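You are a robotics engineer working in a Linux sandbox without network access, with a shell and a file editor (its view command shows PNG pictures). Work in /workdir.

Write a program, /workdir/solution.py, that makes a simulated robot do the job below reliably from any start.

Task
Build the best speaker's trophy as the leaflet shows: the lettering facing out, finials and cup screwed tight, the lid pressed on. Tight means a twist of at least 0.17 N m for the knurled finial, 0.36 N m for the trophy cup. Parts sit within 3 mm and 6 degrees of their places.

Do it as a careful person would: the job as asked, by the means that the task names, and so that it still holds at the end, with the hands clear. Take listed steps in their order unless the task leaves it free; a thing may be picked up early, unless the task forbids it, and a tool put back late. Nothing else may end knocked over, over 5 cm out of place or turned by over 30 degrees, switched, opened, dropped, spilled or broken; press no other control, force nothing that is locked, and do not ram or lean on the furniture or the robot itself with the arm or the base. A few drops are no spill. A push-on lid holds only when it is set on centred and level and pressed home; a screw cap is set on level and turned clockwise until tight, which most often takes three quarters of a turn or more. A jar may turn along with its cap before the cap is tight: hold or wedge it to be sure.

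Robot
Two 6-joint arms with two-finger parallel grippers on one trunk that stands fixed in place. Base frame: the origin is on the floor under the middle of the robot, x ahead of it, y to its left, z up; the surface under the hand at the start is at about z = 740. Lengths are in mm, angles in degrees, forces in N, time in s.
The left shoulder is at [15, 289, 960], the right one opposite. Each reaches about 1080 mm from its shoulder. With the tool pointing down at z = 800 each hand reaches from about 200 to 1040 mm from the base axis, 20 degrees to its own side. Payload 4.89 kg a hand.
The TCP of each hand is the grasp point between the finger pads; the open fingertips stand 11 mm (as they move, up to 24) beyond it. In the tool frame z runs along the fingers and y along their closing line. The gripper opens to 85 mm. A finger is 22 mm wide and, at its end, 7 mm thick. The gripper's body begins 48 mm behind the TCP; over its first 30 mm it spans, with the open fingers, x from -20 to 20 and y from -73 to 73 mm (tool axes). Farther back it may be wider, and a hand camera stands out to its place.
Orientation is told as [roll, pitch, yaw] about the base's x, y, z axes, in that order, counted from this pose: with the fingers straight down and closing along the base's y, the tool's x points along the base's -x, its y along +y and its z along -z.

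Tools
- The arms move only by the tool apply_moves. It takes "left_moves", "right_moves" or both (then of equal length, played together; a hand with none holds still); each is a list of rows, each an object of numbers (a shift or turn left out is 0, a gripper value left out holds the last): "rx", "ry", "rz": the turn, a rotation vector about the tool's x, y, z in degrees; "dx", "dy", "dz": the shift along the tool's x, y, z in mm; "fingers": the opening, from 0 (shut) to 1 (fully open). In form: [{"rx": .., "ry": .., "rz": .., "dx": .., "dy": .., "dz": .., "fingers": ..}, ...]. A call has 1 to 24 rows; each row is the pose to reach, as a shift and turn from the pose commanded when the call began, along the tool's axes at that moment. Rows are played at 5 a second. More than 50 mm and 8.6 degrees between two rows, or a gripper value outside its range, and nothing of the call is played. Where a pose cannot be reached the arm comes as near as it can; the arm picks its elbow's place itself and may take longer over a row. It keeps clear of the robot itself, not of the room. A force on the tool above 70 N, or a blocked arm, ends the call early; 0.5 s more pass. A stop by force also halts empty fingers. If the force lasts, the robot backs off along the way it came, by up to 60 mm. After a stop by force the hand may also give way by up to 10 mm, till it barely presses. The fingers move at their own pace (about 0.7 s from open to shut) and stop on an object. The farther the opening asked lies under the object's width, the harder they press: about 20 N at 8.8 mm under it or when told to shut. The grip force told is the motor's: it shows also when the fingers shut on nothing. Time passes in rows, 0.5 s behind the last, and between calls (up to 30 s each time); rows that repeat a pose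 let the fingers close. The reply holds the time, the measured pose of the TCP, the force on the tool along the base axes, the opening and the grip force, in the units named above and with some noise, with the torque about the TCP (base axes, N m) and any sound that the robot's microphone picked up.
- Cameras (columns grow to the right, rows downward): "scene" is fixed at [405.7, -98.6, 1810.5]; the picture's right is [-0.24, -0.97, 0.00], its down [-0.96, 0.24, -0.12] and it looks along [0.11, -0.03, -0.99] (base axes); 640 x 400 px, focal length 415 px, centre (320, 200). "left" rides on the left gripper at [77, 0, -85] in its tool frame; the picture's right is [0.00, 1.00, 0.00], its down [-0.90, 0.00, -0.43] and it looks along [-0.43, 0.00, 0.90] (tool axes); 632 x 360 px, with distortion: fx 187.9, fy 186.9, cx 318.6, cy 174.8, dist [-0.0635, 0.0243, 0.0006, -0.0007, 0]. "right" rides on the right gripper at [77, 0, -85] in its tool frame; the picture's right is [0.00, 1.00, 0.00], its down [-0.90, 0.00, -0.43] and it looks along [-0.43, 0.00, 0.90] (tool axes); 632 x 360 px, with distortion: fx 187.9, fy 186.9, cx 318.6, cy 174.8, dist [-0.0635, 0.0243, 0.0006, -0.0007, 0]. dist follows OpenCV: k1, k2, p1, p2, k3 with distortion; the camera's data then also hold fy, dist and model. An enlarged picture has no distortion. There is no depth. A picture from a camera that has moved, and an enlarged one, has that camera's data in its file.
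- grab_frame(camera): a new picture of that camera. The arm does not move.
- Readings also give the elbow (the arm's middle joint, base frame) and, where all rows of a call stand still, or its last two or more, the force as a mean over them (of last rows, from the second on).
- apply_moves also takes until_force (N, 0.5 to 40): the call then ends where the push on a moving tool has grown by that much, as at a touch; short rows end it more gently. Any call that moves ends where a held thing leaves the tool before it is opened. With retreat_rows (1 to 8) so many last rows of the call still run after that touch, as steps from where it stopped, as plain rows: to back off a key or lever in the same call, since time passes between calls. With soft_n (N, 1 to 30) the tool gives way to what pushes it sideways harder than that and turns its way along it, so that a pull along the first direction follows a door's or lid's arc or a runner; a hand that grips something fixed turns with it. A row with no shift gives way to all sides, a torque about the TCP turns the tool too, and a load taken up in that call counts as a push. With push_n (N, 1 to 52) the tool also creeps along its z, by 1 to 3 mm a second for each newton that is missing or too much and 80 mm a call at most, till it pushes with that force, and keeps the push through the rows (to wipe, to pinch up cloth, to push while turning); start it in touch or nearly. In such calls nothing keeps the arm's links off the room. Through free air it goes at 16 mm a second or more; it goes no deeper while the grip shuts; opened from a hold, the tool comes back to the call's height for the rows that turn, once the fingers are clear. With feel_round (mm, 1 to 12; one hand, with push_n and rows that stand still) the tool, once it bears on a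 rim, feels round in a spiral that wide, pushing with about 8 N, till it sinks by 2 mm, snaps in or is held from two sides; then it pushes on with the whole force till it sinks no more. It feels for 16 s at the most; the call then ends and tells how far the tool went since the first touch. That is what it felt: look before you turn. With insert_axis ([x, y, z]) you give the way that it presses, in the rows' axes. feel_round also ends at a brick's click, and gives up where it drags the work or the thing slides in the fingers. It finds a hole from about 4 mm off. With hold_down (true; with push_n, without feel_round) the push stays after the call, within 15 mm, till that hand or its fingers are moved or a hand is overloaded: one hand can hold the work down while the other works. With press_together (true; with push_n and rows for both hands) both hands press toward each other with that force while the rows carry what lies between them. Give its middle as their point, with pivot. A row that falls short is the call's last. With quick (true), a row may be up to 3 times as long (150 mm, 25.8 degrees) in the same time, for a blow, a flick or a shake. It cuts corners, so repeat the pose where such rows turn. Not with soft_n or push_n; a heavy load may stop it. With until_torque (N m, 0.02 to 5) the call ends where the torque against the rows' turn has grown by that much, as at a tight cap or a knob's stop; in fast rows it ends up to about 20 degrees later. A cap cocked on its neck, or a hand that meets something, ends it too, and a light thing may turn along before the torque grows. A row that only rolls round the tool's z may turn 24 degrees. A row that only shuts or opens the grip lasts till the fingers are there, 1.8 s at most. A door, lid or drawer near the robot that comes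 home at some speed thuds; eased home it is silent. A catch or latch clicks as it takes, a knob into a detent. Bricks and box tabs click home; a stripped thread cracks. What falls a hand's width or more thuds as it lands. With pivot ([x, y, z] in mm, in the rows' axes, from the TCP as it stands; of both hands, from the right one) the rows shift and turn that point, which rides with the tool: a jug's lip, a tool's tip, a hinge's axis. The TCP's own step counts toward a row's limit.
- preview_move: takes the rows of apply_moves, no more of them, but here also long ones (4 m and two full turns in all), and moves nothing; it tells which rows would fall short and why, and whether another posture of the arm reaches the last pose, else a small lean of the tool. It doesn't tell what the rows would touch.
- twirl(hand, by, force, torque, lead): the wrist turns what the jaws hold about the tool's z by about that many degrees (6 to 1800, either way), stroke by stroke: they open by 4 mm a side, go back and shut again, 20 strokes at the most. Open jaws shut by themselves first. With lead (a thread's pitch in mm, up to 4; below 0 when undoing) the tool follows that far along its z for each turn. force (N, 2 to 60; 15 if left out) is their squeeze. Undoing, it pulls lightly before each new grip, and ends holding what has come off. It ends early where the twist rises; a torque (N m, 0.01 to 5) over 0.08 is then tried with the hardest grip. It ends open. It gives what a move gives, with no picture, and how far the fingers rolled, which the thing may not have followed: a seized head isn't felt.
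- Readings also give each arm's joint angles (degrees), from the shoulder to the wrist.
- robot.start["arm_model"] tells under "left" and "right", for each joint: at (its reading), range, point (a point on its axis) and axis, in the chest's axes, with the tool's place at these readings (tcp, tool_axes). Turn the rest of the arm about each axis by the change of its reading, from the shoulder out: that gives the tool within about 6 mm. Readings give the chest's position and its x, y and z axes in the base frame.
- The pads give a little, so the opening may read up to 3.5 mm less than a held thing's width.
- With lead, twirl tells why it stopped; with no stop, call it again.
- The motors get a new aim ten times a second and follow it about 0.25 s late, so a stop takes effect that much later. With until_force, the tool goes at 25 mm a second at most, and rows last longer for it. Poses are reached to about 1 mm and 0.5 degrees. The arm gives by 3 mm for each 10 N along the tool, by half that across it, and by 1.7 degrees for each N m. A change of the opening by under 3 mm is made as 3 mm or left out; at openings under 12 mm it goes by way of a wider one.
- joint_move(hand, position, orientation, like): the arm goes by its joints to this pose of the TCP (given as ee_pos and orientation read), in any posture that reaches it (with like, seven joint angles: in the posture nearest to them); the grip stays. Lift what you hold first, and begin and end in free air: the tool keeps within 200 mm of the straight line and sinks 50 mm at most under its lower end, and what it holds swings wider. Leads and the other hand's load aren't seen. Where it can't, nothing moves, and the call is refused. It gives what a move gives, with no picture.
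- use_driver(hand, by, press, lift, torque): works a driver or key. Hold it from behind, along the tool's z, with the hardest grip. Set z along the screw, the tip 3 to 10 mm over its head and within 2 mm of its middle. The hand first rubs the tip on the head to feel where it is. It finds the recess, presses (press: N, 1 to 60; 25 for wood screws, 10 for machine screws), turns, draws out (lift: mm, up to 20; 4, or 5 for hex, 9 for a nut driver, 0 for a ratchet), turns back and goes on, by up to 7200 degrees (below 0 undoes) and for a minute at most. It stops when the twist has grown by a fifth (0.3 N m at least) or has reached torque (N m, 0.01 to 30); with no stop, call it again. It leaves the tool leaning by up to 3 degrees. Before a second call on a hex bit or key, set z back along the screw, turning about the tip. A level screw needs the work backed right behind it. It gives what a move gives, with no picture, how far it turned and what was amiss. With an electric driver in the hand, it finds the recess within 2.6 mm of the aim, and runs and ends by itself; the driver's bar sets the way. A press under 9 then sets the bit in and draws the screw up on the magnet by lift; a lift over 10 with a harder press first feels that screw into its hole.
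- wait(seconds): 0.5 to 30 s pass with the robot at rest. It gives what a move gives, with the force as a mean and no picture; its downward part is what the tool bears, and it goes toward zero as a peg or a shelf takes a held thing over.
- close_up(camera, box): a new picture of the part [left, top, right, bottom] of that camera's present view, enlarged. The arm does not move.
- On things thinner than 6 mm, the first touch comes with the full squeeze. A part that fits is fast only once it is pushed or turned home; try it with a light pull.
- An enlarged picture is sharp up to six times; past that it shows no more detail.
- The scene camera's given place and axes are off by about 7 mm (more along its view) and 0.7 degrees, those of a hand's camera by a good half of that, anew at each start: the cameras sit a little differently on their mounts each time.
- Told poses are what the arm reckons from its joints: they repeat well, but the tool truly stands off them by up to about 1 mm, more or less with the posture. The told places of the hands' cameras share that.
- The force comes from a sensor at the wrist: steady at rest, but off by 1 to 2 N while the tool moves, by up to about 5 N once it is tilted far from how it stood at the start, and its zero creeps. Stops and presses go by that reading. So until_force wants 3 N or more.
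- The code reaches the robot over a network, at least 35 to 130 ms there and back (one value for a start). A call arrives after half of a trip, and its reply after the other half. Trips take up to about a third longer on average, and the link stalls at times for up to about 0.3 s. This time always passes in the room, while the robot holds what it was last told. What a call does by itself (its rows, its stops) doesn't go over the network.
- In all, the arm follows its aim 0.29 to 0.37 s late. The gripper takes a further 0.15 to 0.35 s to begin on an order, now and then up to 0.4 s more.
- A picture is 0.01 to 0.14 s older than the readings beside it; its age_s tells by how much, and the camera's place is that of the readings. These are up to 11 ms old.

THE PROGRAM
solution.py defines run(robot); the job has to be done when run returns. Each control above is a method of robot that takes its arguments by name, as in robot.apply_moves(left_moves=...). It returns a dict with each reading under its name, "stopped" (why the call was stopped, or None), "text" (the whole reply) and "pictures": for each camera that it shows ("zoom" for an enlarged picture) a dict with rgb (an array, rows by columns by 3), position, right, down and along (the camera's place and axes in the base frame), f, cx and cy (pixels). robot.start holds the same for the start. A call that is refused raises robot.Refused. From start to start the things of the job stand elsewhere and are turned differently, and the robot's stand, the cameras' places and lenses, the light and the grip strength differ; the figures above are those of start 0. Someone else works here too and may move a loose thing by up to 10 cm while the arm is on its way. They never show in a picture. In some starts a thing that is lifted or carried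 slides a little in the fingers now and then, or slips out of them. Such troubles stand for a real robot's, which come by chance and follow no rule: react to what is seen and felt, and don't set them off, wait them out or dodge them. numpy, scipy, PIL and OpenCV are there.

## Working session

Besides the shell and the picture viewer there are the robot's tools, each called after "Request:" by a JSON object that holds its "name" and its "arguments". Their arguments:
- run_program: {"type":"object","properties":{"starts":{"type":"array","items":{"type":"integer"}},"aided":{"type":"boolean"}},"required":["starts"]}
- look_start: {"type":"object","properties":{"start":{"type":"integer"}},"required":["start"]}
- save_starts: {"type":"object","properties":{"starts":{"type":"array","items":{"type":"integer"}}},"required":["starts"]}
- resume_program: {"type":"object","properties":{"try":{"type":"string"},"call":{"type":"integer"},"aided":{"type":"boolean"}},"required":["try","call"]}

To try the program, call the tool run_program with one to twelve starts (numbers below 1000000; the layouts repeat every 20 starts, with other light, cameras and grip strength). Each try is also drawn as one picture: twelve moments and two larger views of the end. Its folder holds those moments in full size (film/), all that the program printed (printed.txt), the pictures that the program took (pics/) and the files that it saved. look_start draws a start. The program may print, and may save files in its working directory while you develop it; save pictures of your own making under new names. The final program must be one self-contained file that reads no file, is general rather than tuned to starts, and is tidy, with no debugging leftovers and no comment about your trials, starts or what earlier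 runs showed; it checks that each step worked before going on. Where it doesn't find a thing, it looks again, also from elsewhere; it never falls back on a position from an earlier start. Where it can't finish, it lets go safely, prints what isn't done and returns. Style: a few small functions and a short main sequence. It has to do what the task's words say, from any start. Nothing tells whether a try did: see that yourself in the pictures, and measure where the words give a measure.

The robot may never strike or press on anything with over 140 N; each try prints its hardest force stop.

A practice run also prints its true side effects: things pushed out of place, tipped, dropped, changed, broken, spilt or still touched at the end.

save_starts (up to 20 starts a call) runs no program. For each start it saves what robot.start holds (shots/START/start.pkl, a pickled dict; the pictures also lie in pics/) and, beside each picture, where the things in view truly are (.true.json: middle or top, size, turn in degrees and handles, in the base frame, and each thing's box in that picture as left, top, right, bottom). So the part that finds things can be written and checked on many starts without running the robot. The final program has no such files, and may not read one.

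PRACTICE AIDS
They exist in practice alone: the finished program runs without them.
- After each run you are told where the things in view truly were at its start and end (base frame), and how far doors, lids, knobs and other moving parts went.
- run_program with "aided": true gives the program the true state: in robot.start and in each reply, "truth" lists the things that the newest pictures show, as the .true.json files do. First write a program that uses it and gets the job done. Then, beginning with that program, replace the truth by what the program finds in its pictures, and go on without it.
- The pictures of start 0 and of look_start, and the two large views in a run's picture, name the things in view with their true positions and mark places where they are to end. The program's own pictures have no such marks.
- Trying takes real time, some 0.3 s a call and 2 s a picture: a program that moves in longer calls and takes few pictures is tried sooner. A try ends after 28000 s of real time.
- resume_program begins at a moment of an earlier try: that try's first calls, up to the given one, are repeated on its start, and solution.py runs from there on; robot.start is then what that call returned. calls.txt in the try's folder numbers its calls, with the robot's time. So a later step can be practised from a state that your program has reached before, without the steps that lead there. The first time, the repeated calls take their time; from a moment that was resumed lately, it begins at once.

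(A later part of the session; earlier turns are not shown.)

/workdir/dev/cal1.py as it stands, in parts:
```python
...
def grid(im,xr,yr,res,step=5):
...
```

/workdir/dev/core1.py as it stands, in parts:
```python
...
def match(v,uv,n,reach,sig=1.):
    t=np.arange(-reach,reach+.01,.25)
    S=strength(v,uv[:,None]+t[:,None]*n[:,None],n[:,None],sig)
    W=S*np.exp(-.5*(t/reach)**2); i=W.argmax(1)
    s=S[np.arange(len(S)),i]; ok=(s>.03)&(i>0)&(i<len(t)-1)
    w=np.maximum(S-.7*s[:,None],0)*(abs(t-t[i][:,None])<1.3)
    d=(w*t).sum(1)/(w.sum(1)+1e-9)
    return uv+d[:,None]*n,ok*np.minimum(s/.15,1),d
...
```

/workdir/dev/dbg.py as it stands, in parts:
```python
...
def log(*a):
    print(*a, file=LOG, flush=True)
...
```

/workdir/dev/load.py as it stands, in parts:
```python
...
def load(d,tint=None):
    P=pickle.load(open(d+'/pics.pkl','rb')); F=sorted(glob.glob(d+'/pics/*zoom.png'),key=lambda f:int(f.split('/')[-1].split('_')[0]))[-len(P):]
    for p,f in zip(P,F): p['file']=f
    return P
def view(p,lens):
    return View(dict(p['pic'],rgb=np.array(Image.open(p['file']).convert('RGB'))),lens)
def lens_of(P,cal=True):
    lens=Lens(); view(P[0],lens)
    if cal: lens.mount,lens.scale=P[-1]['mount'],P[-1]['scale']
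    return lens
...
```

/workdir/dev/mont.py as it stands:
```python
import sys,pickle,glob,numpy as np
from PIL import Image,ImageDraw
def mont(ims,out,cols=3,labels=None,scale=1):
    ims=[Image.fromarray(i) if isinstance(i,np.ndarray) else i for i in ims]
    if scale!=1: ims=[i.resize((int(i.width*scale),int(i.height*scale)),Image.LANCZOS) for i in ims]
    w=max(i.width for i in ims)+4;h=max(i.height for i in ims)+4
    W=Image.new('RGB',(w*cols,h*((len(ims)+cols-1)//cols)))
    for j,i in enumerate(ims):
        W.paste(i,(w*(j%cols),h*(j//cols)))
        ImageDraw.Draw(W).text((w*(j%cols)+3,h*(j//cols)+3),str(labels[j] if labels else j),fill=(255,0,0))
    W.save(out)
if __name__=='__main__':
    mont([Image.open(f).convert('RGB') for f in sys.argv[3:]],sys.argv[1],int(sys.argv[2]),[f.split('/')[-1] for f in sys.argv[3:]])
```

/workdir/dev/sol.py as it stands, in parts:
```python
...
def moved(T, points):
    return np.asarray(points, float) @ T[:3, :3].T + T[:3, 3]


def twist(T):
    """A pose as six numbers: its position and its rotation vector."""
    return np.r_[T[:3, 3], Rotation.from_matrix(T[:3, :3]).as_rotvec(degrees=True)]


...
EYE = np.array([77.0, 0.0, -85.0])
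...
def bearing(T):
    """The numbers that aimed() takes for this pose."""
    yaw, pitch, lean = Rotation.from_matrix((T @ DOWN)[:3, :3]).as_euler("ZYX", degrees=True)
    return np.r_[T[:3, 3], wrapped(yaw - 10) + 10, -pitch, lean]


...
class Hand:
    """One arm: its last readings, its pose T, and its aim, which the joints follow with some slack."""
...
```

```bash
cd /workdir && ls runs/012_start32 | head -20 | tr '\n' ' '; grep -E '#|=====|!!' runs/012_start32/log.txt | sed -E 's/ +/ /g' | cut -c1-210
```

```text
calls.txt film film.png log.txt n012_sight_plate.jpg n013_sight_plate.jpg n014_slid_plate.jpg n014_still_plate.jpg n015_slid_plate.jpg n015_still_plate.jpg n016_sight_base.jpg n017_slid_plate.jpg n017_still_plate.jpg n018_sight_base.jpg n019_check_plate.jpg n020_sight_bubble.jpg n021_sight_bubble.jpg n022_slid_bubble.jpg n022_still_bubble.jpg n023_slid_bubble.jpg  # scores bas0.76*
 # find_base (array([-1.06, 0.04, 0.16, 0.26, 0. , 0.11]), np.float64(0.9968), array([525.94, -86.37, 740.57, 0. , -0. , -89.11]))
 # scores fin1.00* foo0.98* fin0.96* foo0.95* she0.91* col0.90* col0.89* lid0.81* cup0.78* hol0.67* bas0.65* ris0.64* ris0.42 fin0.32
 # survey base(526,-86) finial(444,-301) foot(390,9) finial(582,-380) foot(418,-94) shelf(644,190) column(565,172) column(545,70) lid(688,-248) cup(392,-219) holder(648,-92) riser(558,-233) plate(662,-63) bubbl
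===== plate (0, -33, 31)
 # 12 sight plate 0.87 d [ 0.5 -0.2 -0. ] yaw 0.1
 # print_contrast 0.67
 # 13 sight plate 0.94 d [-0.1 0.1 0. ] yaw -0.0
 # 14 still plate 0.88 d [1.2 0.8 0. ] yaw 0.5
 # 14 slid plate 0.86 d [0. 0.5 1.2] yaw 0.0
 # pick 
 # 15 still plate 0.74 d [0. 0. 0.] yaw -0.0
 # 15 slid plate 0.80 d [0. 0. 0.5] yaw 0.0
 # 16 sight base 0.86 d [0.6 0.2 0. ] yaw -0.0
 # 17 still plate 0.77 d [-0. 0. -0.] yaw 0.0
 # 17 slid plate 0.78 d [-0. -0. -0.4] yaw 0.0
 # 18 sight base 0.86 d [-0.2 -0. 0. ] yaw 0.1
 # lower 0.5
 # put 
 # 19 check plate 0.66 d [-0. -0.2 -0. ] yaw -0.5
 # check 
===== bubble (0, 12, 16)
 # 20 sight bubble 0.94 d [ 0.8 -0.1 -0. ] yaw 0.1
 # print_contrast 0.48
 # 21 sight bubble 0.93 d [-0.4 0.3 -0. ] yaw 0.3
 # 22 still bubble 0.90 d [0.6 0.7 0. ] yaw 0.1
 # 22 slid bubble 0.90 d [0. 0.6 0.8] yaw 0.0
 # pick 
 # 23 still bubble 0.86 d [0. 0. 0.] yaw -0.0
 # 23 slid bubble 0.87 d [-0. 0. 0.1] yaw -0.0
 # 24 sight trophy 0.82 d [ 0. -0.3 -0. ] yaw -0.0
 # 25 still bubble 0.93 d [0. 0. 0.] yaw -0.0
 # 25 slid bubble 0.94 d [0. 0. 0.1] yaw -0.0
 # 26 sight trophy 0.80 d [-0.1 0.3 -0. ] yaw 0.0
 # lower -0.3
 # put 
 # 27 check bubble 0.95 d [-0. -0.3 -0. ] yaw -0.3
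 # check 
===== foot (-55, 12, 28)
 # 28 sight foot 0.94 d [0.6 0.2 0. ] yaw -0.9
 # 29 still foot 0.84 d [-0.7 -0.5 -0. ] yaw 0.0
 # 29 slid foot 0.86 d [-0.6 -0.6 -0.8] yaw -0.0
 # pick 
 # 30 still foot 0.83 d [-0. 0. -0.] yaw -0.0
 # 30 slid foot 0.83 d [ 0.4 0. -1.5] yaw 0.0
 # 31 sight trophy 0.83 d [ 0.3 -0. 0. ] yaw 0.0
 # 32 still foot 0.68 d [-0. 0. -0.] yaw 0.0
 # 32 slid foot 0.70 d [ 0.3 0. -2.2] yaw 0.0
 # 33 sight trophy 0.82 d [-0.5 0.1 0. ] yaw 0.0
t167.9 move 540.3 -27.3 884.1 46.0 -28.1 -0.1 g39.6/44 F 0.0 -0.5 1.2 Q 0.07 -0.10 -0.05 j-14 !! stopped in row 13 TOUCH
 # lower 23.9
 # 34 still foot 0.85 d [-0. 0. -0.] yaw 0.0
 # 34 slid foot 0.86 d [ 0.3 0. -1.4] yaw 0.0
 # 35 sight trophy 0.83 d [-0. 0.5 0. ] yaw 0.2
 # 36 still foot 0.73 d [0. 0. 0.] yaw -0.0
 # 36 slid foot 0.77 d [ 0.9 0. -1.9] yaw 0.0
 # 37 sight trophy 0.80 d [0.1 0. 0. ] yaw 0.0
 # lower 0.2
 # put 
 # 38 check foot 0.91 d [0.1 0.2 0. ] yaw -0.0
 # check 
===== foot (55, 12, 28)
 # 39 sight foot 0.93 d [0.2 0.1 0. ] yaw 0.0
 # 40 still foot 0.84 d [ 0.4 0.8 -0. ] yaw 0.0
 # 40 slid foot 0.86 d [ 0.5 1. -1. ] yaw 0.0
 # pick 
 # 41 still foot 0.53 d [-0. -0. -0.] yaw -0.0
 # 41 slid foot 0.53 d [ 0. -0. -5.1] yaw 0.0
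 # 42 sight trophy 0.85 d [-0.2 -0.2 -0. ] yaw -0.1
 # 43 still foot 0.63 d [-0. -0. -0.] yaw 0.0
 # 43 slid foot 0.62 d [ 0.1 -0. -3.8] yaw 0.0
 # 44 sight trophy 0.84 d [ 0.2 0.1 -0. ] yaw 0.0
t234.8 move 541.7 -143.8 884.6 -43.9 -27.8 0.0 g39.1/45 F 1.6 0.1 2.1 Q -0.17 -0.05 -0.04 j47 !! stopped in row 13 TOUCH
t243.4 lower 542.3 -143.7 805.2 -43.9 -27.8 0.0 g39.1/45 F 0.4 -0.9 3.0 Q -0.10 -0.07 -0.05 j47 !! the right tool went since the first touch: [0.6, 0.1, -79.2]
 # lower 10.1
 # 45 still foot 0.55 d [-0. -0. 0.] yaw 0.0
 # 45 slid foot 0.59 d [-0.2 -0. -3.5] yaw 0.0
 # 46 sight trophy 0.85 d [-0.2 0.1 -0. ] yaw -0.1
 # 47 still foot 0.53 d [-0. -0. -0.] yaw 0.0
 # 47 slid foot 0.54 d [ 0.1 -0. -4.3] yaw 0.0
 # 48 sight trophy 0.85 d [-0.1 -0.4 -0. ] yaw 0.0
t260.1 move 541.7 -144.0 856.4 -43.9 -27.8 0.0 g39.1/44 F 2.1 -0.5 2.0 Q -0.08 0.02 -0.03 j47 !! stopped in row 19 TOUCH
t282.7 lower 542.0 -143.3 795.1 -44.9 -27.7 -0.4 g38.9/44 F -1.8 -6.8 12.6 Q -0.15 -0.09 -0.04 j48 !! the right tool went since the first touch: [0.2, 0.8, -0.4]
 # lower 0.0
 # put 
 # 49 check foot 0.93 d [0.1 0.1 0. ] yaw 0.0
 # check 
===== column (-55, 12, 38)
 # 50 sight column 0.92 d [ 0.5 -0.4 -0. ] yaw -1.0
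 # 51 still column 0.73 d [ 0.4 -0.5 0. ] yaw 0.0
 # 51 slid column 0.73 d [-0.2 -0.5 0.7] yaw 0.0
 # pick 
 # 52 still column 0.81 d [ 0. -0. 0.] yaw -0.0
 # 52 slid column 0.83 d [-0.1 0. 0.4] yaw -0.0
 # 53 sight trophy 0.79 d [-0.2 -0.1 -0. ] yaw -0.1
 # 54 still column 0.82 d [0. 0. 0.] yaw -0.0
 # 54 slid column 0.85 d [-0.2 -0. 0.6] yaw 0.0
 # 55 sight trophy 0.79 d [ 0.2 0.2 -0. ] yaw 0.1
 # lower 0.7
 # put 
 # 56 check column 0.95 d [-0.1 0.1 -0. ] yaw -0.0
 # check 
===== column (55, 12, 38)
 # 57 sight column 0.94 d [ 0.4 -0.2 -0. ] yaw 3.0
 # 58 still column 0.68 d [-0. 0. 0.] yaw -0.0
 # 58 slid column 0.72 d [ 0.2 0. -1. ] yaw 0.0
 # pick 
 # 59 still column 0.81 d [ 0. -0. 0.] yaw -0.0
 # 59 slid column 0.82 d [ 1. 0. -0.8] yaw -0.0
 # 60 sight trophy 0.82 d [-0.1 0.2 -0. ] yaw 0.0
 # 61 still column 0.80 d [ 0. -0. 0.] yaw -0.0
 # 61 slid column 0.81 d [ 1.2 0. -0.6] yaw -0.0
 # 62 sight trophy 0.83 d [-0.1 -0.4 0. ] yaw 0.0
 # lower 0.6
 # put 
 # 63 check column 0.95 d [ 0.2 -0.4 -0. ] yaw -0.0
 # check 
===== shelf (0, 12, 106)
 # 64 sight shelf 0.95 d [ 0.2 -0.3 0. ] yaw -0.1
 # 65 still shelf 0.92 d [ 1.2 0.8 -0. ] yaw 0.1
 # 65 slid shelf 0.88 d [ 1.2 0.7 -0.1] yaw 0.0
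 # pick 
 # 66 still shelf 0.85 d [-0. -0. -0.] yaw -0.0
 # 66 slid shelf 0.77 d [-0.2 -0. 2.2] yaw 0.0
 # 67 sight trophy 0.85 d [ 0.7 0.3 -0. ] yaw -0.1
 # 68 still shelf 0.73 d [ 0. -0. -0.] yaw -0.0
 # 68 slid shelf 0.68 d [ 0.1 -0. -4.4] yaw 0.0
 # 69 sight trophy 0.83 d [-0.3 -0.2 -0. ] yaw 0.0
 # lower 0.5
 # put 
 # 70 check shelf 0.92 d [-0.6 0.6 0. ] yaw 0.0
 # check 
===== finial (-55, 12, 118)
 # 71 sight finial 0.87 d [ 0.2 0.1 -0. ] yaw -2.5
 # 72 still finial 0.85 d [ 0.4 -0.9 -0. ] yaw -0.0
 # 72 slid finial 0.85 d [ 1. -0.8 -0.9] yaw -0.0
 # pick 
 # 73 still finial 0.31 d [0. 0. 0.] yaw -0.0
 # 73 slid finial 0.39 d [ 2.2 0. -1.6] yaw -0.0
 # 74 sight trophy 0.83 d [-0.7 0.5 0. ] yaw -0.0
 # 75 still finial 0.37 d [-0. 0. -0.] yaw -0.0
 # 75 slid finial 0.45 d [ 1.8 0. -3.8] yaw -0.0
 # 76 sight trophy 0.81 d [ 0.2 -0.3 0. ] yaw 0.0
t418.5 move 538.4 -34.4 901.0 136.0 -0.2 0.1 g24.8/46 F 0.1 0.7 1.7 Q -0.09 0.02 0.01 j-110 !! stopped in row 14 TOUCH
t424.8 lower 537.1 -30.9 892.6 136.0 -0.4 0.0 g24.8/45 F 0.3 -0.1 2.1 Q -0.01 0.06 -0.01 j-109 !! the right tool went since the first touch: [-1.1, 3.6, -8.4] | stopped in row 2 it sank and bears again, or is h
 # lower -5.6
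 # put 
t502.1 turn 537.0 -30.2 886.2 23.1 -0.5 -0.4 g24.8/45 F 0.5 -0.7 1.9 Q -0.09 0.00 -0.11 j4 !! stopped in row 11 the torque grew by the amount asked
 # wind 2152
t515.9 new 536.9 -30.0 886.1 0.2 -0.9 -0.5 g37.2/0 F -0.4 -0.6 0.7 Q 0.08 -0.05 0.00 j27 !! fingers rolled: 8.0 | strokes: 2 | stopped: the twist at the wrist rose to the torque asked for
 # screw 
 # 77 check finial 0.74 d [ 0.5 -0.1 0. ] yaw -0.0
 # check 
===== finial (55, 12, 118)
 # 78 sight finial 0.84 d [ 0.3 0.4 -0. ] yaw 0.6
 # 79 still finial 0.77 d [ 0.3 -0.7 -0. ] yaw -0.0
 # 79 slid finial 0.80 d [ 1.3 -0.6 -1.5] yaw 0.0
 # pick 
 # 80 still finial 0.43 d [0. 0. 0.] yaw 0.0
 # 80 slid finial 0.44 d [ 0.9 0. -0.8] yaw -0.0
 # 81 sight trophy 0.77 d [0.4 0.3 0. ] yaw -0.1
 # 82 still finial 0.36 d [0. 0. 0.] yaw 0.0
 # 82 slid finial 0.43 d [ 1.2 0. -0.6] yaw -0.0
 # 83 sight trophy 0.75 d [-0.2 0. 0. ] yaw -0.1
 # lower -0.2
 # put 
t625.9 turn 539.6 -141.5 886.9 22.6 -0.3 -0.1 g24.8/45 F -0.6 2.1 1.2 Q -0.11 -0.24 -0.07 j-6 !! stopped in row 11 the torque grew by the amount asked
 # wind 2151
t640.0 new 539.6 -141.3 886.8 -6.5 -0.6 0.1 g37.2/0 F 0.0 0.2 1.9 Q -0.06 0.02 0.00 j22 !! fingers rolled: 11.0 | strokes: 2 | stopped: the twist at the wrist rose to the torque asked for
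 # screw 
 # 84 check finial 0.74 d [ 1.4 -1.2 0. ] yaw 0.0
 # check 
===== riser (0, 12, 118)
 # 85 sight riser 0.69 d [ 0.3 0.2 -0. ] yaw 1.4
 # 86 still riser 0.66 d [0.3 0.9 0. ] yaw -0.0
 # 86 slid riser 0.65 d [0.1 0.9 0.4] yaw -0.0
 # pick 
 # 87 still riser 0.48 d [ 0. -0. 0.] yaw 0.0
 # 87 slid riser 0.47 d [ 0.3 -0. -0.1] yaw -0.0
 # 88 sight trophy 0.78 d [ 1.1 -1.1 -0. ] yaw 0.2
 # 89 still riser 0.53 d [ 0. -0. 0.] yaw -0.0
 # 89 slid riser 0.52 d [ 0.7 -0. -0.5] yaw -0.0
 # 90 sight trophy 0.79 d [ 0.1 -0. -0. ] yaw 0.0
t672.3 move 537.7 -86.2 910.3 0.9 -0.0 0.0 g32.9/45 F 0.5 1.3 -0.2 Q 0.00 0.06 0.00 j21 !! stopped in row 14 TOUCH
t676.5 lower 537.8 -86.3 884.0 0.9 0.1 0.3 g32.9/45 F 0.1 0.0 2.2 Q -0.01 -0.01 0.03 j21 !! the right tool went since the first touch: [-0.2, 0.4, -21.2] | stopped in row 2 it sank and bears again, or is held f
 # lower -1.0
 # put 
 # 91 check riser 0.68 d [-1.2 -0.2 -0. ] yaw 0.0
 # check 
===== cup (0, 12, 140)
 # 92 sight cup 0.86 d [ 0.3 -0.2 -0. ] yaw -0.3
 # 93 still cup 0.73 d [ 0.7 -0.7 -0. ] yaw 0.2
 # 93 slid cup 0.73 d [ 0.9 -0.8 -0.2] yaw 0.0
 # pick 
 # 94 still cup 0.72 d [ 0. -0. 0.] yaw 0.0
 # 94 slid cup 0.72 d [ 0.3 -0. -0.1] yaw 0.0
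 # 95 sight trophy 0.79 d [-0.4 -0. -0. ] yaw 0.0
 # 96 still cup 0.72 d [0. 0. 0.] yaw -0.0
 # 96 slid cup 0.73 d [ 0.1 -0. -0. ] yaw -0.0
 # 97 sight trophy 0.78 d [ 0.3 0.1 -0. ] yaw 0.0
t706.1 move 538.3 -85.5 933.6 -79.2 -0.2 -0.0 g52.4/44 F -2.4 -0.3 -0.4 Q -0.05 0.01 0.00 j101 !! stopped in row 15 TOUCH
 # lower -0.4
 # put 
t754.4 turn 538.5 -86.4 930.8 -77.0 0.2 0.1 g52.4/44 F 0.4 -0.7 2.4 Q 0.20 0.15 -0.27 j99 !! stopped in row 8 the torque grew by the amount asked
 # wind 1078
t767.7 new 538.4 -86.4 931.0 -83.4 0.3 0.2 g65.5/0 F 0.4 -0.5 1.2 Q 0.02 0.07 0.01 j105 !! fingers rolled: 6.0 | strokes: 2 | stopped: the twist at the wrist rose to the torque asked for
 # screw 
 # 98 check cup 0.85 d [-0.3 -0.3 -0. ] yaw 2.3
 # check 
===== lid (0, 12, 191.5)
 # 99 sight lid 0.91 d [0.4 0.2 0. ] yaw 0.3
 # 100 still lid 0.85 d [ 1.2 -0.2 -0. ] yaw 0.0
 # 100 slid lid 0.85 d [ 1.5 -0.2 -0.4] yaw 0.0
 # pick 
 # 101 still lid 0.77 d [-0. 0. -0.] yaw -0.0
 # 101 slid lid 0.79 d [ 0.1 0. -0.5] yaw 0.0
 # 102 sight trophy 0.71 d [-0. -0.1 -0. ] yaw 0.1
 # 103 still lid 0.75 d [-0. 0. -0.] yaw 0.0
 # 103 slid lid 0.75 d [ 0.1 0. -0.2] yaw 0.0
 # 104 sight trophy 0.72 d [-0.1 0. -0. ] yaw -0.1
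 # lower -0.7
 # put 
t803.0 press 537.1 -86.1 973.1 1.3 0.6 -0.2 g20.4/45 F -5.3 -2.9 23.7 Q -0.11 0.03 0.08 j21 !! heard: snap
 # press 
 # 105 check lid 0.84 d [ 0.1 -0.1 -0. ] yaw -0.0
 # check 
```

```bash
cd /workdir && cat dev/held.py; python - <<'E'
import pickle
P=pickle.load(open('runs/012_start32/pics.pkl','rb'))
print(P[41]['truth'][:3])
E
sed -n '/===== foot (55/,/===== column (-55/p' runs/012_start32/log.txt | cut -c1-150 | head -70
```

```text
import sys,pickle,glob
from sol import *
np.set_printoptions(precision=1,suppress=True,linewidth=200)
for d in sys.argv[1:]:
    P=pickle.load(open(d+'/pics.pkl','rb')); last=None; row=''
    for p in P:
        if not p['truth']: continue
        c=sorted([(norm(np.array(t['centre'])-p['T'][:3,3]),i) for i,t in enumerate(p['truth']) if t['name'] not in('trophy base','leaflet','plate holder')])
        if not c: continue
        t=p['truth'][c[0][1]]
        w={'engraved plate':4,'speech bubble':8,'column foot':40,'trophy column':30,'marble shelf':52,'knurled finial':25,'short riser':34,'trophy cup':53,'trophy lid':55}.get(t['name'],-9)
        if abs(p['gap']-w)>4 or c[0][0]>70:
            last=None; continue
        if last!=t['name']: row+='\n'+t['name'].split()[-1]+':'
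        last=t['name']; v=moved(inv(p['T']),t['centre'])
        row+=' [%d: %.0f %.0f t%d g%.1f]'%(p['n'],v[0],v[2],t['tilt'],p['gap'])
    print(d,row)
[{'name': 'trophy base', 'centre': [526.0, -86.0, 806.0], 'size': [170.0, 90.0, 132.0], 'yaw': -89.0, 'tilt': 0, 'foot_top_z': [740.0, 872.0]}, {'name': 'engraved plate', 'centre': [493.0, -87.0, 788.0], 'size': [70.0, 4.0, 34.0], 'yaw': -89.0, 'tilt': 0, 'foot_top_z': [771.0, 805.0]}, {'name': 'speech bubble', 'centre': [538.0, -86.0, 783.0], 'size': [44.0, 8.0, 54.0], 'yaw': -89.0, 'tilt': 0, 'foot_top_z': [756.0, 810.0]}]
===== foot (55, 12, 28)
t210.3 move 415.1 -90.8 851.1 136.0 -27.9 0.1 g61.9/0 F 0.4 1.0 0.2 Q -0.08 0.05 -0.07 j-96 
  # 39 sight foot 0.93 d [0.2 0.1 0. ] yaw 0.0
t215.4 move 415.8 -90.7 767.6 136.0 -27.9 0.1 g61.9/0 F 1.0 1.6 0.5 Q -0.13 0.15 -0.11 j-96 
t217.1 open_ 415.9 -90.7 767.7 136.0 -27.9 0.1 g39.1/45 F 1.0 1.1 0.8 Q -0.06 0.16 -0.10 j-96 
t218.7 move 415.2 -90.6 787.1 136.0 -27.9 0.1 g39.1/44 F 0.5 1.0 -0.5 Q -0.12 0.03 -0.08 j-96 
  # 40 still foot 0.84 d [ 0.4  0.8 -0. ] yaw 0.0
  # 40 slid foot 0.86 d [ 0.5  1.  -1. ] yaw 0.0
  # pick 
t225.5 move 504.5 -128.3 930.3 7.8 -28.1 -0.1 g39.1/44 F -1.1 -0.1 2.4 Q 0.01 -0.25 -0.05 j8 
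t228.2 move 541.1 -144.0 931.0 -43.8 -28.0 0.3 g39.1/45 F 0.4 -0.6 2.0 Q -0.10 -0.04 -0.04 j47 
  # 41 still foot 0.53 d [-0. -0. -0.] yaw -0.0
  # 41 slid foot 0.53 d [ 0.  -0.  -5.1] yaw 0.0
  # 42 sight trophy 0.85 d [-0.2 -0.2 -0. ] yaw -0.1
t230.7 move 541.1 -143.9 913.4 -44.0 -27.9 -0.3 g39.1/44 F 0.4 -0.8 2.5 Q -0.08 -0.06 -0.07 j47 
  # 43 still foot 0.63 d [-0. -0. -0.] yaw 0.0
  # 43 slid foot 0.62 d [ 0.1 -0.  -3.8] yaw 0.0
  # 44 sight trophy 0.84 d [ 0.2  0.1 -0. ] yaw 0.0
t234.8 move 541.7 -143.8 884.6 -43.9 -27.8 0.0 g39.1/45 F 1.6 0.1 2.1 Q -0.17 -0.05 -0.04 j47 !! stopped in row 13 TOUCH
t243.4 lower 542.3 -143.7 805.2 -43.9 -27.8 0.0 g39.1/45 F 0.4 -0.9 3.0 Q -0.10 -0.07 -0.05 j47 !! the right tool went since the first touch: [0.6, 0.
  # lower 10.1
t248.9 move 541.7 -143.8 924.3 -43.9 -27.8 0.0 g39.1/45 F 0.7 0.0 2.0 Q -0.17 -0.01 -0.03 j47 
t250.1 move 541.7 -143.8 924.3 -43.9 -27.8 0.0 g39.1/45 F 0.4 -0.2 1.6 Q -0.12 -0.02 -0.06 j47 
t252.3 move 541.1 -143.2 929.7 -43.9 -27.8 0.0 g39.1/45 F 0.4 -0.4 2.1 Q -0.13 -0.05 -0.06 j47 
  # 45 still foot 0.55 d [-0. -0.  0.] yaw 0.0
  # 45 slid foot 0.59 d [-0.2 -0.  -3.5] yaw 0.0
  # 46 sight trophy 0.85 d [-0.2  0.1 -0. ] yaw -0.1
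t254.9 move 541.1 -143.2 912.9 -43.9 -27.8 0.0 g39.1/45 F 0.9 -0.1 2.5 Q -0.17 0.00 0.01 j47 
  # 47 still foot 0.53 d [-0. -0. -0.] yaw 0.0
  # 47 slid foot 0.54 d [ 0.1 -0.  -4.3] yaw 0.0
  # 48 sight trophy 0.85 d [-0.1 -0.4 -0. ] yaw 0.0
t260.1 move 541.7 -144.0 856.4 -43.9 -27.8 0.0 g39.1/44 F 2.1 -0.5 2.0 Q -0.08 0.02 -0.03 j47 !! stopped in row 19 TOUCH
t282.7 lower 542.0 -143.3 795.1 -44.9 -27.7 -0.4 g38.9/44 F -1.8 -6.8 12.6 Q -0.15 -0.09 -0.04 j48 !! the right tool went since the first touch: [0.2,
  # lower 0.0
  # put 
t284.7 open_ 542.0 -143.3 795.1 -44.9 -27.7 -0.4 g53.5/0 F 0.1 -0.2 3.0 Q -0.16 -0.13 -0.04 j48 
t286.4 move 541.9 -141.3 841.9 -44.9 -27.7 -0.4 g53.5/0 F 0.5 -0.8 2.4 Q -0.08 -0.03 -0.07 j48 
  # 49 check foot 0.93 d [0.1 0.1 0. ] yaw 0.0
  # check 
===== column (-55, 12, 38)
```

```bash
cd /workdir && d=runs/012_start32; python dev/mont.py tmp/m.png 3 $d/n040_still_foot.jpg $d/n041_still_foot.jpg $d/n043_still_foot.jpg $d/n032_still_foot.jpg $d/n073_still_finial.jpg $d/n075_slid_finial.jpg $d/n072_still_finial.jpg $d/n089_still_riser.jpg $d/n044_sight_trophy.jpg
```

```text
(no output)
```

View /workdir/tmp/m.png

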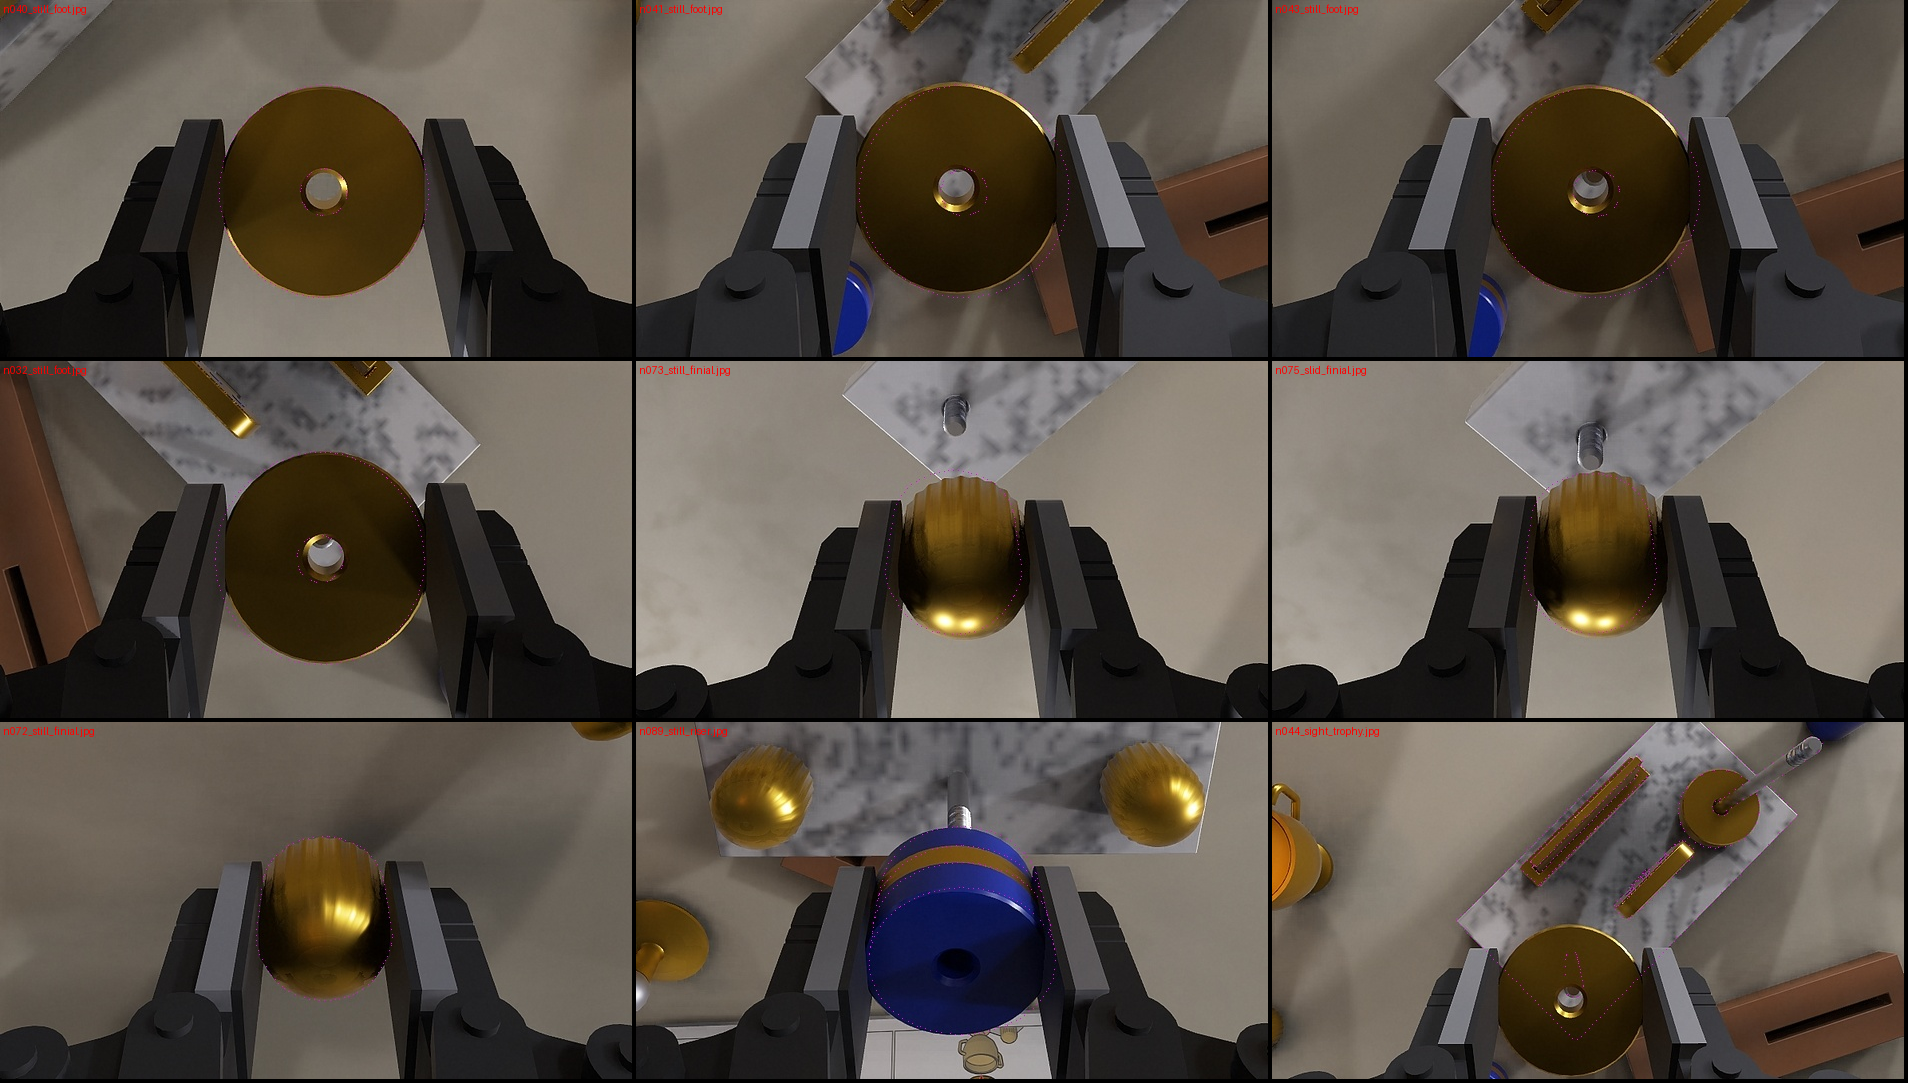

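```bash
cd /workdir/dev && cat > t5.py <<'E'
from load import *
P=load('../runs/012_start32'); lens=lens_of(P)
for p in P[26:48]+P[71:77]:
    v=view(p,lens); print(p['n'],p['t'],twist(inv(p['T'])@v.told),bearing(p['T'])[3:], {k:x for k,x in p['pic'].items() if k in('age_s',)})
print(P[0]['pic'])
E
python t5.py
```

```text
26 None [ 77.3    0.61 -84.97 -20.03 -19.95  88.46] [90.6  0.2  0.2] {'age_s': 0.025}
27 None [ 77.34   0.66 -84.87 -20.02 -20.06  88.46] [90.6 -0.1 -0.1] {'age_s': 0.027}
28 None [ 77.55  -0.55 -84.48 -19.98 -19.88  88.46] [  0.9 -28.   -0. ] {'age_s': 0.047}
29 None [ 77.45  -0.75 -84.31 -20.01 -19.9   88.44] [ -0.1 -28.    0. ] {'age_s': 0.037}
30 None [ 77.61  -0.02 -84.39 -20.05 -19.91  88.45] [ 46.1 -28.1  -0.1] {'age_s': 0.018}
31 None [ 77.56  -0.02 -84.3  -20.07 -19.89  88.47] [ 46.1 -28.1  -0.1] {'age_s': 0.022}
32 None [ 78.06   0.29 -84.49 -20.06 -19.91  88.35] [ 46.  -28.1  -0.1] {'age_s': 0.038}
33 None [ 77.99   0.36 -84.53 -20.06 -19.91  88.35] [ 46.  -28.1  -0.1] {'age_s': 0.042}
34 None [ 77.78  -0.21 -84.41 -20.05 -19.92  88.37] [ 46.  -28.1  -0.1] {'age_s': 0.043}
35 None [ 77.77  -0.28 -84.53 -20.05 -19.92  88.37] [ 46.  -28.1  -0.1] {'age_s': 0.047}
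36 None [ 77.28   0.06 -84.68 -20.05 -19.91  88.36] [ 46.  -28.1  -0.1] {'age_s': 0.044}
37 None [ 77.34  -0.01 -84.65 -20.04 -19.9   88.37] [ 46.  -28.1  -0.1] {'age_s': 0.021}
38 None [ 77.2   -0.15 -84.38 -20.06 -19.97  88.35] [ 46.  -28.1  -0.1] {'age_s': 0.032}
39 None [ 77.01   0.79 -84.71 -20.   -20.03  88.35] [136.  -27.9   0.1] {'age_s': 0.029}
40 None [ 76.68   0.78 -85.   -20.01 -20.03  88.37] [136.  -27.9   0.1] {'age_s': 0.028}
41 None [ 77.11  -0.8  -84.72 -19.95 -19.96  88.37] [-43.8 -28.    0.3] {'age_s': 0.03}
42 None [ 77.    -0.73 -84.66 -19.93 -19.98  88.35] [-43.8 -28.    0.3] {'age_s': 0.024}
43 None [ 76.94  -0.52 -84.86 -19.97 -19.9   88.43] [-44.  -27.9  -0.3] {'age_s': 0.047}
44 None [ 76.88  -0.59 -84.89 -19.96 -19.89  88.44] [-44.  -27.9  -0.3] {'age_s': 0.034}
45 None [ 77.24  -0.65 -84.76 -20.01 -19.9   88.43] [-43.9 -27.8   0. ] {'age_s': 0.046}
46 None [ 77.24  -0.65 -84.76 -20.   -19.9   88.43] [-43.9 -27.8   0. ] {'age_s': 0.037}
47 None [ 77.07  -0.79 -84.73 -20.   -19.92  88.43] [-43.9 -27.8   0. ] {'age_s': 0.03}
71 None [ 77.18  -0.46 -84.9  -19.99 -19.95  88.41] [-14.9  -0.    0. ] {'age_s': 0.034}
72 None [ 77.18  -1.01 -84.9  -20.01 -19.94  88.41] [-17.  -0.   0.] {'age_s': 0.041}
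73 None [ 76.65   0.88 -85.44 -20.07 -20.02  88.38] [136.   -0.2  -0.4] {'age_s': 0.017}
74 None [ 76.65   0.88 -85.44 -20.07 -20.02  88.39] [136.   -0.2  -0.4] {'age_s': 0.035}
75 None [ 76.93   0.89 -84.54 -20.06 -20.03  88.39] [136.   -0.2  -0.4] {'age_s': 0.034}
76 None [ 77.     0.96 -84.54 -20.06 -20.03  88.39] [136.   -0.2  -0.4] {'age_s': 0.032}
{'position': array([ 380. , -120.4, 1277.5]), 'right': array([ 0.,  1., -0.]), 'down': array([ 0.86, -0.  ,  0.51]), 'along': array([ 0.51, -0.  , -0.86]), 'f': 299.4, 'cx': 316.1, 'cy': 274.8, 'age_s': 0.021}
```

```bash
cd /workdir/dev && cat > t5.py <<'E'
from load import *
import matplotlib; matplotlib.use('Agg'); import matplotlib.pyplot as plt
fig,ax=plt.subplots(4,2,figsize=(16,10))
for k,n in enumerate((32,35,36,42)):
    P=load(f'../runs/012_start{n}')
    D=np.array([p['pic']['position']-moved(p['T'],EYE) for p in P])
    ax[k,0].plot(D,'.-'); ax[k,0].grid(); ax[k,1].plot([bearing(p['T'])[3] for p in P],'.-'); ax[k,1].plot([p['T'][2,3]-900 for p in P],'.-')
    print(n,D.mean(0),D.std(0))
plt.tight_layout(); plt.savefig('../tmp/m.png',dpi=80)
E
python t5.py; python - <<'E'
import json,glob
for n in range(0,20,2):
    import pickle,numpy as np
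    from sol import *
    s=pickle.load(open(f'../shots/{n}/start.pkl','rb'))
    class R: start=dict(s,stopped=None,text='')
    h=Hand(R,'right'); print(n,(s['pictures']['right']['position']-moved(h.T,EYE)).round(2),s['chest position'])
E
```

```text
0 [-0.25 -0.73 -0.16] [-0.0, -0.1, 960.1]
2 [-0.    0.87 -0.23] [-0.2, 0.0, 960.1]
4 [-0.35  0.19 -0.37] [-0.0, -0.1, 960.0]
6 [-0.5 -0.4 -0.1] [-0.3, 0.1, 960.1]
8 [ 0.25  0.63 -0.17] [0.1, 0.0, 960.1]
10 [ 0.65  0.78 -0.43] [-0.0, -0.1, 960.0]
12 [-0.7  -0.37 -0.1 ] [-0.1, 0.1, 960.0]
14 [ 0.4  -0.73  0.  ] [0.1, -0.2, 960.1]
16 [ 0.2   0.67 -0.4 ] [-0.0, 0.1, 960.2]
18 [ 1.35  0.15 -0.17] [-0.1, 0.1, 960.1]Traceback (most recent call last):
  File "/workdir/dev/t5.py", line 2, in <module>
    import matplotlib; matplotlib.use('Agg'); import matplotlib.pyplot as plt
    ^^^^^^^^^^^^^^^^^
ModuleNotFoundError: No module named 'matplotlib'
```

View /workdir/tmp/m.png

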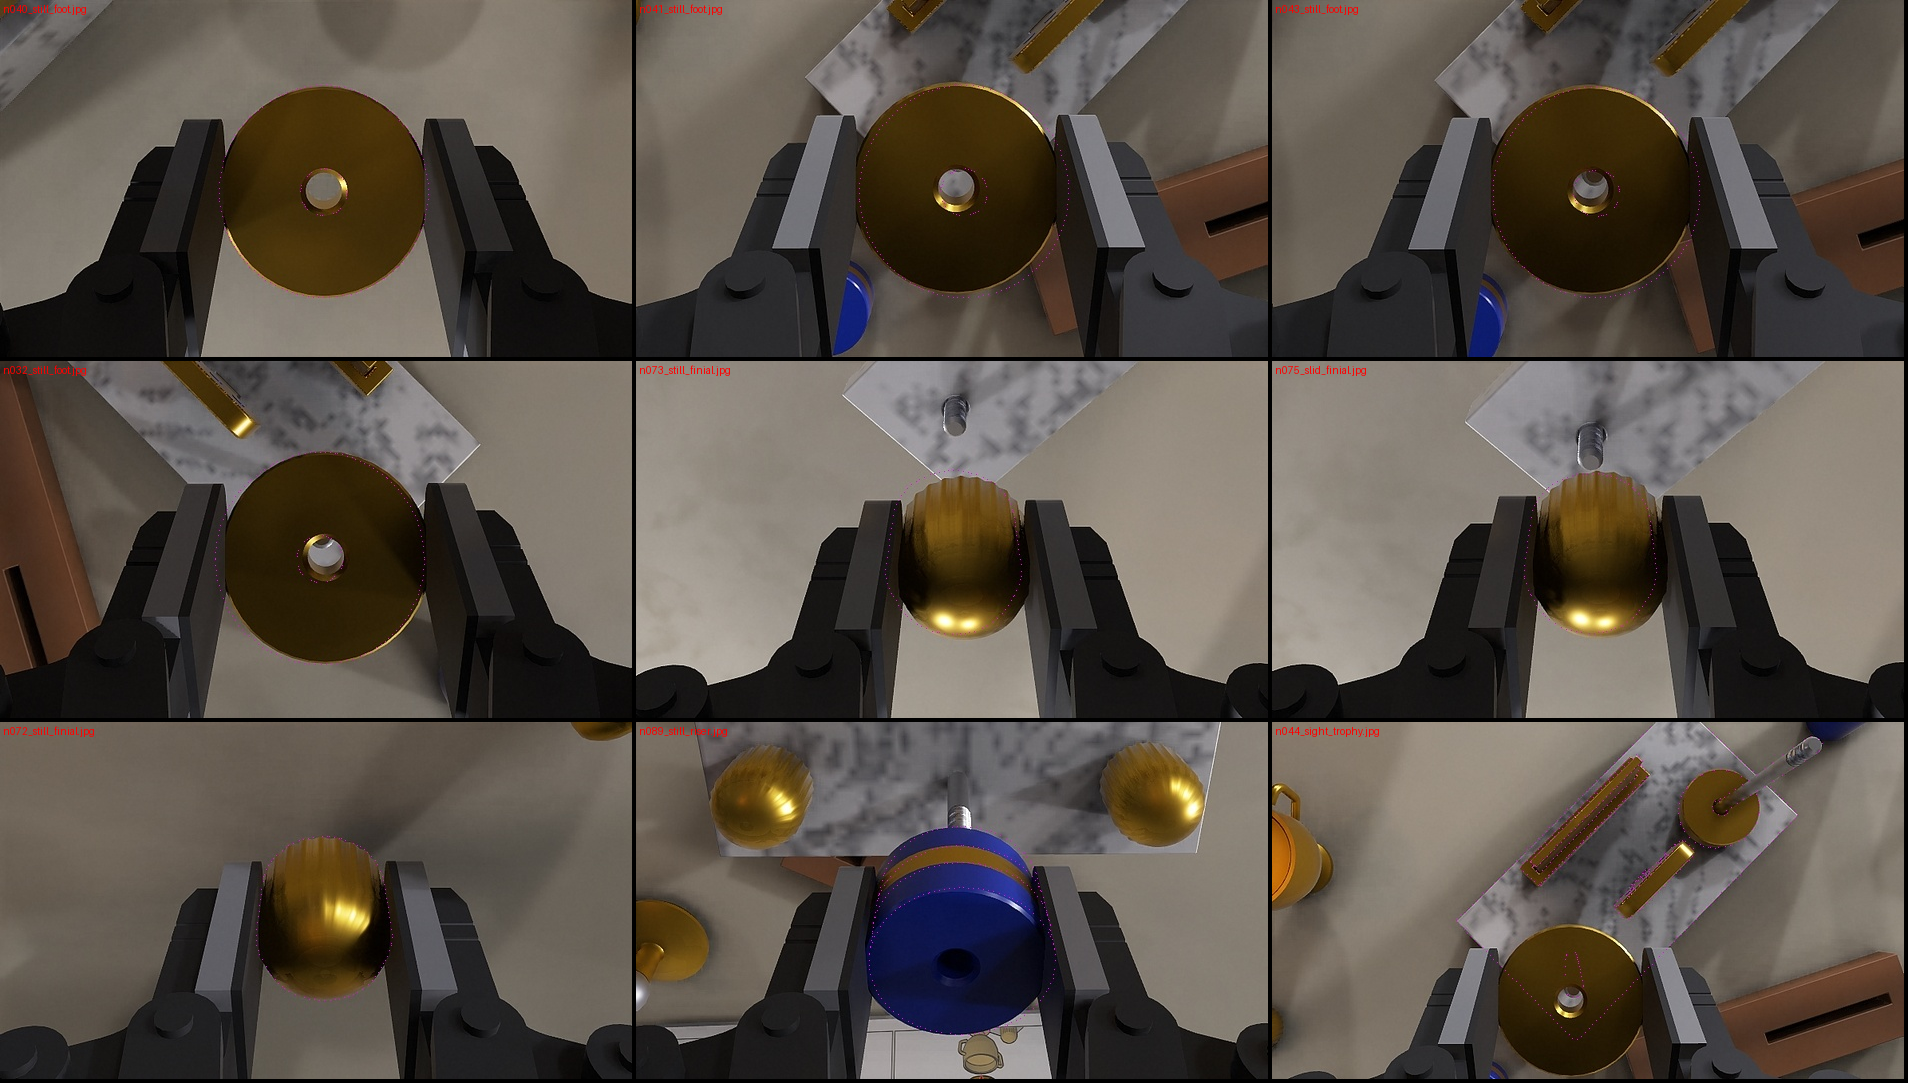

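```bash
cd /workdir/dev && cat > t5.py <<'E'
from load import *
np.set_printoptions(precision=1)
for k,n in enumerate((32,35,36,38,42)):
    P=load(f'../runs/012_start{n}')
    D=np.array([p['pic']['position']-moved(p['T'],EYE) for p in P])
    A=np.vstack([np.c_[np.eye(3),p['T'][:3,:3]] for p in P]); x=np.linalg.lstsq(A,D.ravel(),rcond=None)[0]
    print(n,D.mean(0),D.std(0),x,(D.ravel()-A@x).reshape(-1,3).std(0))
    if k==0:
        for p,d in list(zip(P,D))[:60:2]: print(p['n'],d,bearing(p['T'])[:5].round())
E
python t5.py
```

```text
32 [-0.5 -0.5 -0.2] [0.2 0.2 0.2] [-0.6 -0.5  0.3 -0.1  0.   0.4] [0.2 0.2 0.2]
0 [-0.1 -0.6 -0.4] [ 464. -120. 1200.   -0.    5.]
2 [-0.4 -0.6 -0.3] [ 546. -112.  950.  -55.  -25.]
4 [-0.8 -0.7 -0.2] [573. -86. 946.  -0. -30.]
6 [-0.6 -0.6 -0. ] [ 553. -116.  948.  130.   -0.]
8 [-1.  -0.4 -0.2] [ 433. -340. 1171.    0.  -20.]
10 [-0.5 -0.4 -0.1] [ 577.   50. 1155.   -0.   -5.]
12 [-0.5 -0.6  0.1] [573. -20. 931. -26.  15.]
14 [-0.6 -0.4 -0.1] [662. -64. 803.  64.  -0.]
16 [-0.4 -0.2 -0.2] [493. -88. 939.  90.  -0.]
18 [-0.6 -0.5 -0.2] [494. -88. 844.  90.  -0.]
20 [-0.3 -0.   0.3] [538. -93. 937. -26.  15.]
22 [-0.6 -0.1  0.1] [ 627. -137.  809.   64.   -0.]
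24 [-0.7 -0.4 -0. ] [539. -87. 945.  91.   0.]
26 [-0.6 -0.3 -0. ] [538. -87. 838.  91.   0.]
28 [-0.7 -0.6 -0.2] [394.   9. 851.   1. -28.]
30 [-0.6 -0.6 -0.2] [541. -27. 930.  46. -28.]
32 [-1.  -0.6  0.1] [541. -27. 913.  46. -28.]
34 [-0.5 -0.8 -0.1] [539. -26. 930.  46. -28.]
36 [-0.3 -0.2 -0.1] [540. -26. 913.  46. -28.]
38 [-0.2 -0.4 -0.4] [539. -27. 845.  46. -28.]
40 [-0.7 -0.4 -0.2] [415. -91. 787. 136. -28.]
42 [-0.6 -0.4 -0.3] [ 541. -144.  931.  -44.  -28.]
44 [-0.4 -0.5 -0.1] [ 541. -144.  913.  -44.  -28.]
46 [-0.7 -0.2 -0.1] [ 541. -143.  930.  -44.  -28.]
48 [-0.7 -0.4 -0.1] [ 541. -143.  913.  -44.  -28.]
50 [-0.5 -0.4 -0.1] [568. 172. 848.  -0.   0.]
52 [-0.5 -0.6 -0.5] [535. -30. 957. -44.  -0.]
54 [-0.4 -0.4 -0.3] [536. -31. 954. -44.  -0.]
56 [-0.5 -0.7 -0.2] [536. -31. 885. -44.  -0.]
58 [-0.5 -0.5 -0.3] [546.  69. 817.  33.  -0.]
35 [-0.4 -0.  -1.8] [0.5 0.6 0.2] [-0.7 -0.1  0.4 -0.9 -0.   2.2] [0.2 0.2 0.2]
36 [ 0.1 -0.7 -0.1] [0.2 0.2 0.1] [ 0.  -0.7  0.3 -0.1  0.   0.4] [0.1 0.2 0.1]
38 [-0.6 -0.3 -0.2] [0.2 0.2 0.2] [-0.7 -0.2  0.3 -0.2 -0.   0.5] [0.2 0.1 0.2]
42 [ 0.8  0.2 -0.2] [0.2 0.2 0.1] [ 0.7  0.2  0.3 -0.2 -0.   0.4] [0.2 0.2 0.1]
```

```bash
cd /workdir/dev && cat > t5.py <<'E'
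from load import *
import re
X=[];Y=[]
for n in range(32,44):
    P=load(f'../runs/012_start{n}'); last=None
    for l in open(f'../runs/012_start{n}/log.txt'):
        m=re.match(r'  # (\d+) sight (trophy|base) \S+ d \[(.*)\]',l)
        if m:
            k=int(m[1]); p=P[k]; D=p['pic']['position']-moved(p['T'],EYE); d=np.array(m[3].split(),float)
            if last and k-last[0]==2 and norm(d)<1.5: X.append((D-last[1])[:2]); Y.append(d[:2])
            last=(k,D)
X=np.array(X).ravel();Y=np.array(Y).ravel()
print(len(X),X.std(),Y.std(),(Y-X).std(),np.polyfit(X,Y,1))
E
python t5.py
```

```text
302 0.23834164903253835 0.2299389343120587 0.24725791318326393 [0.43 0.  ]
```

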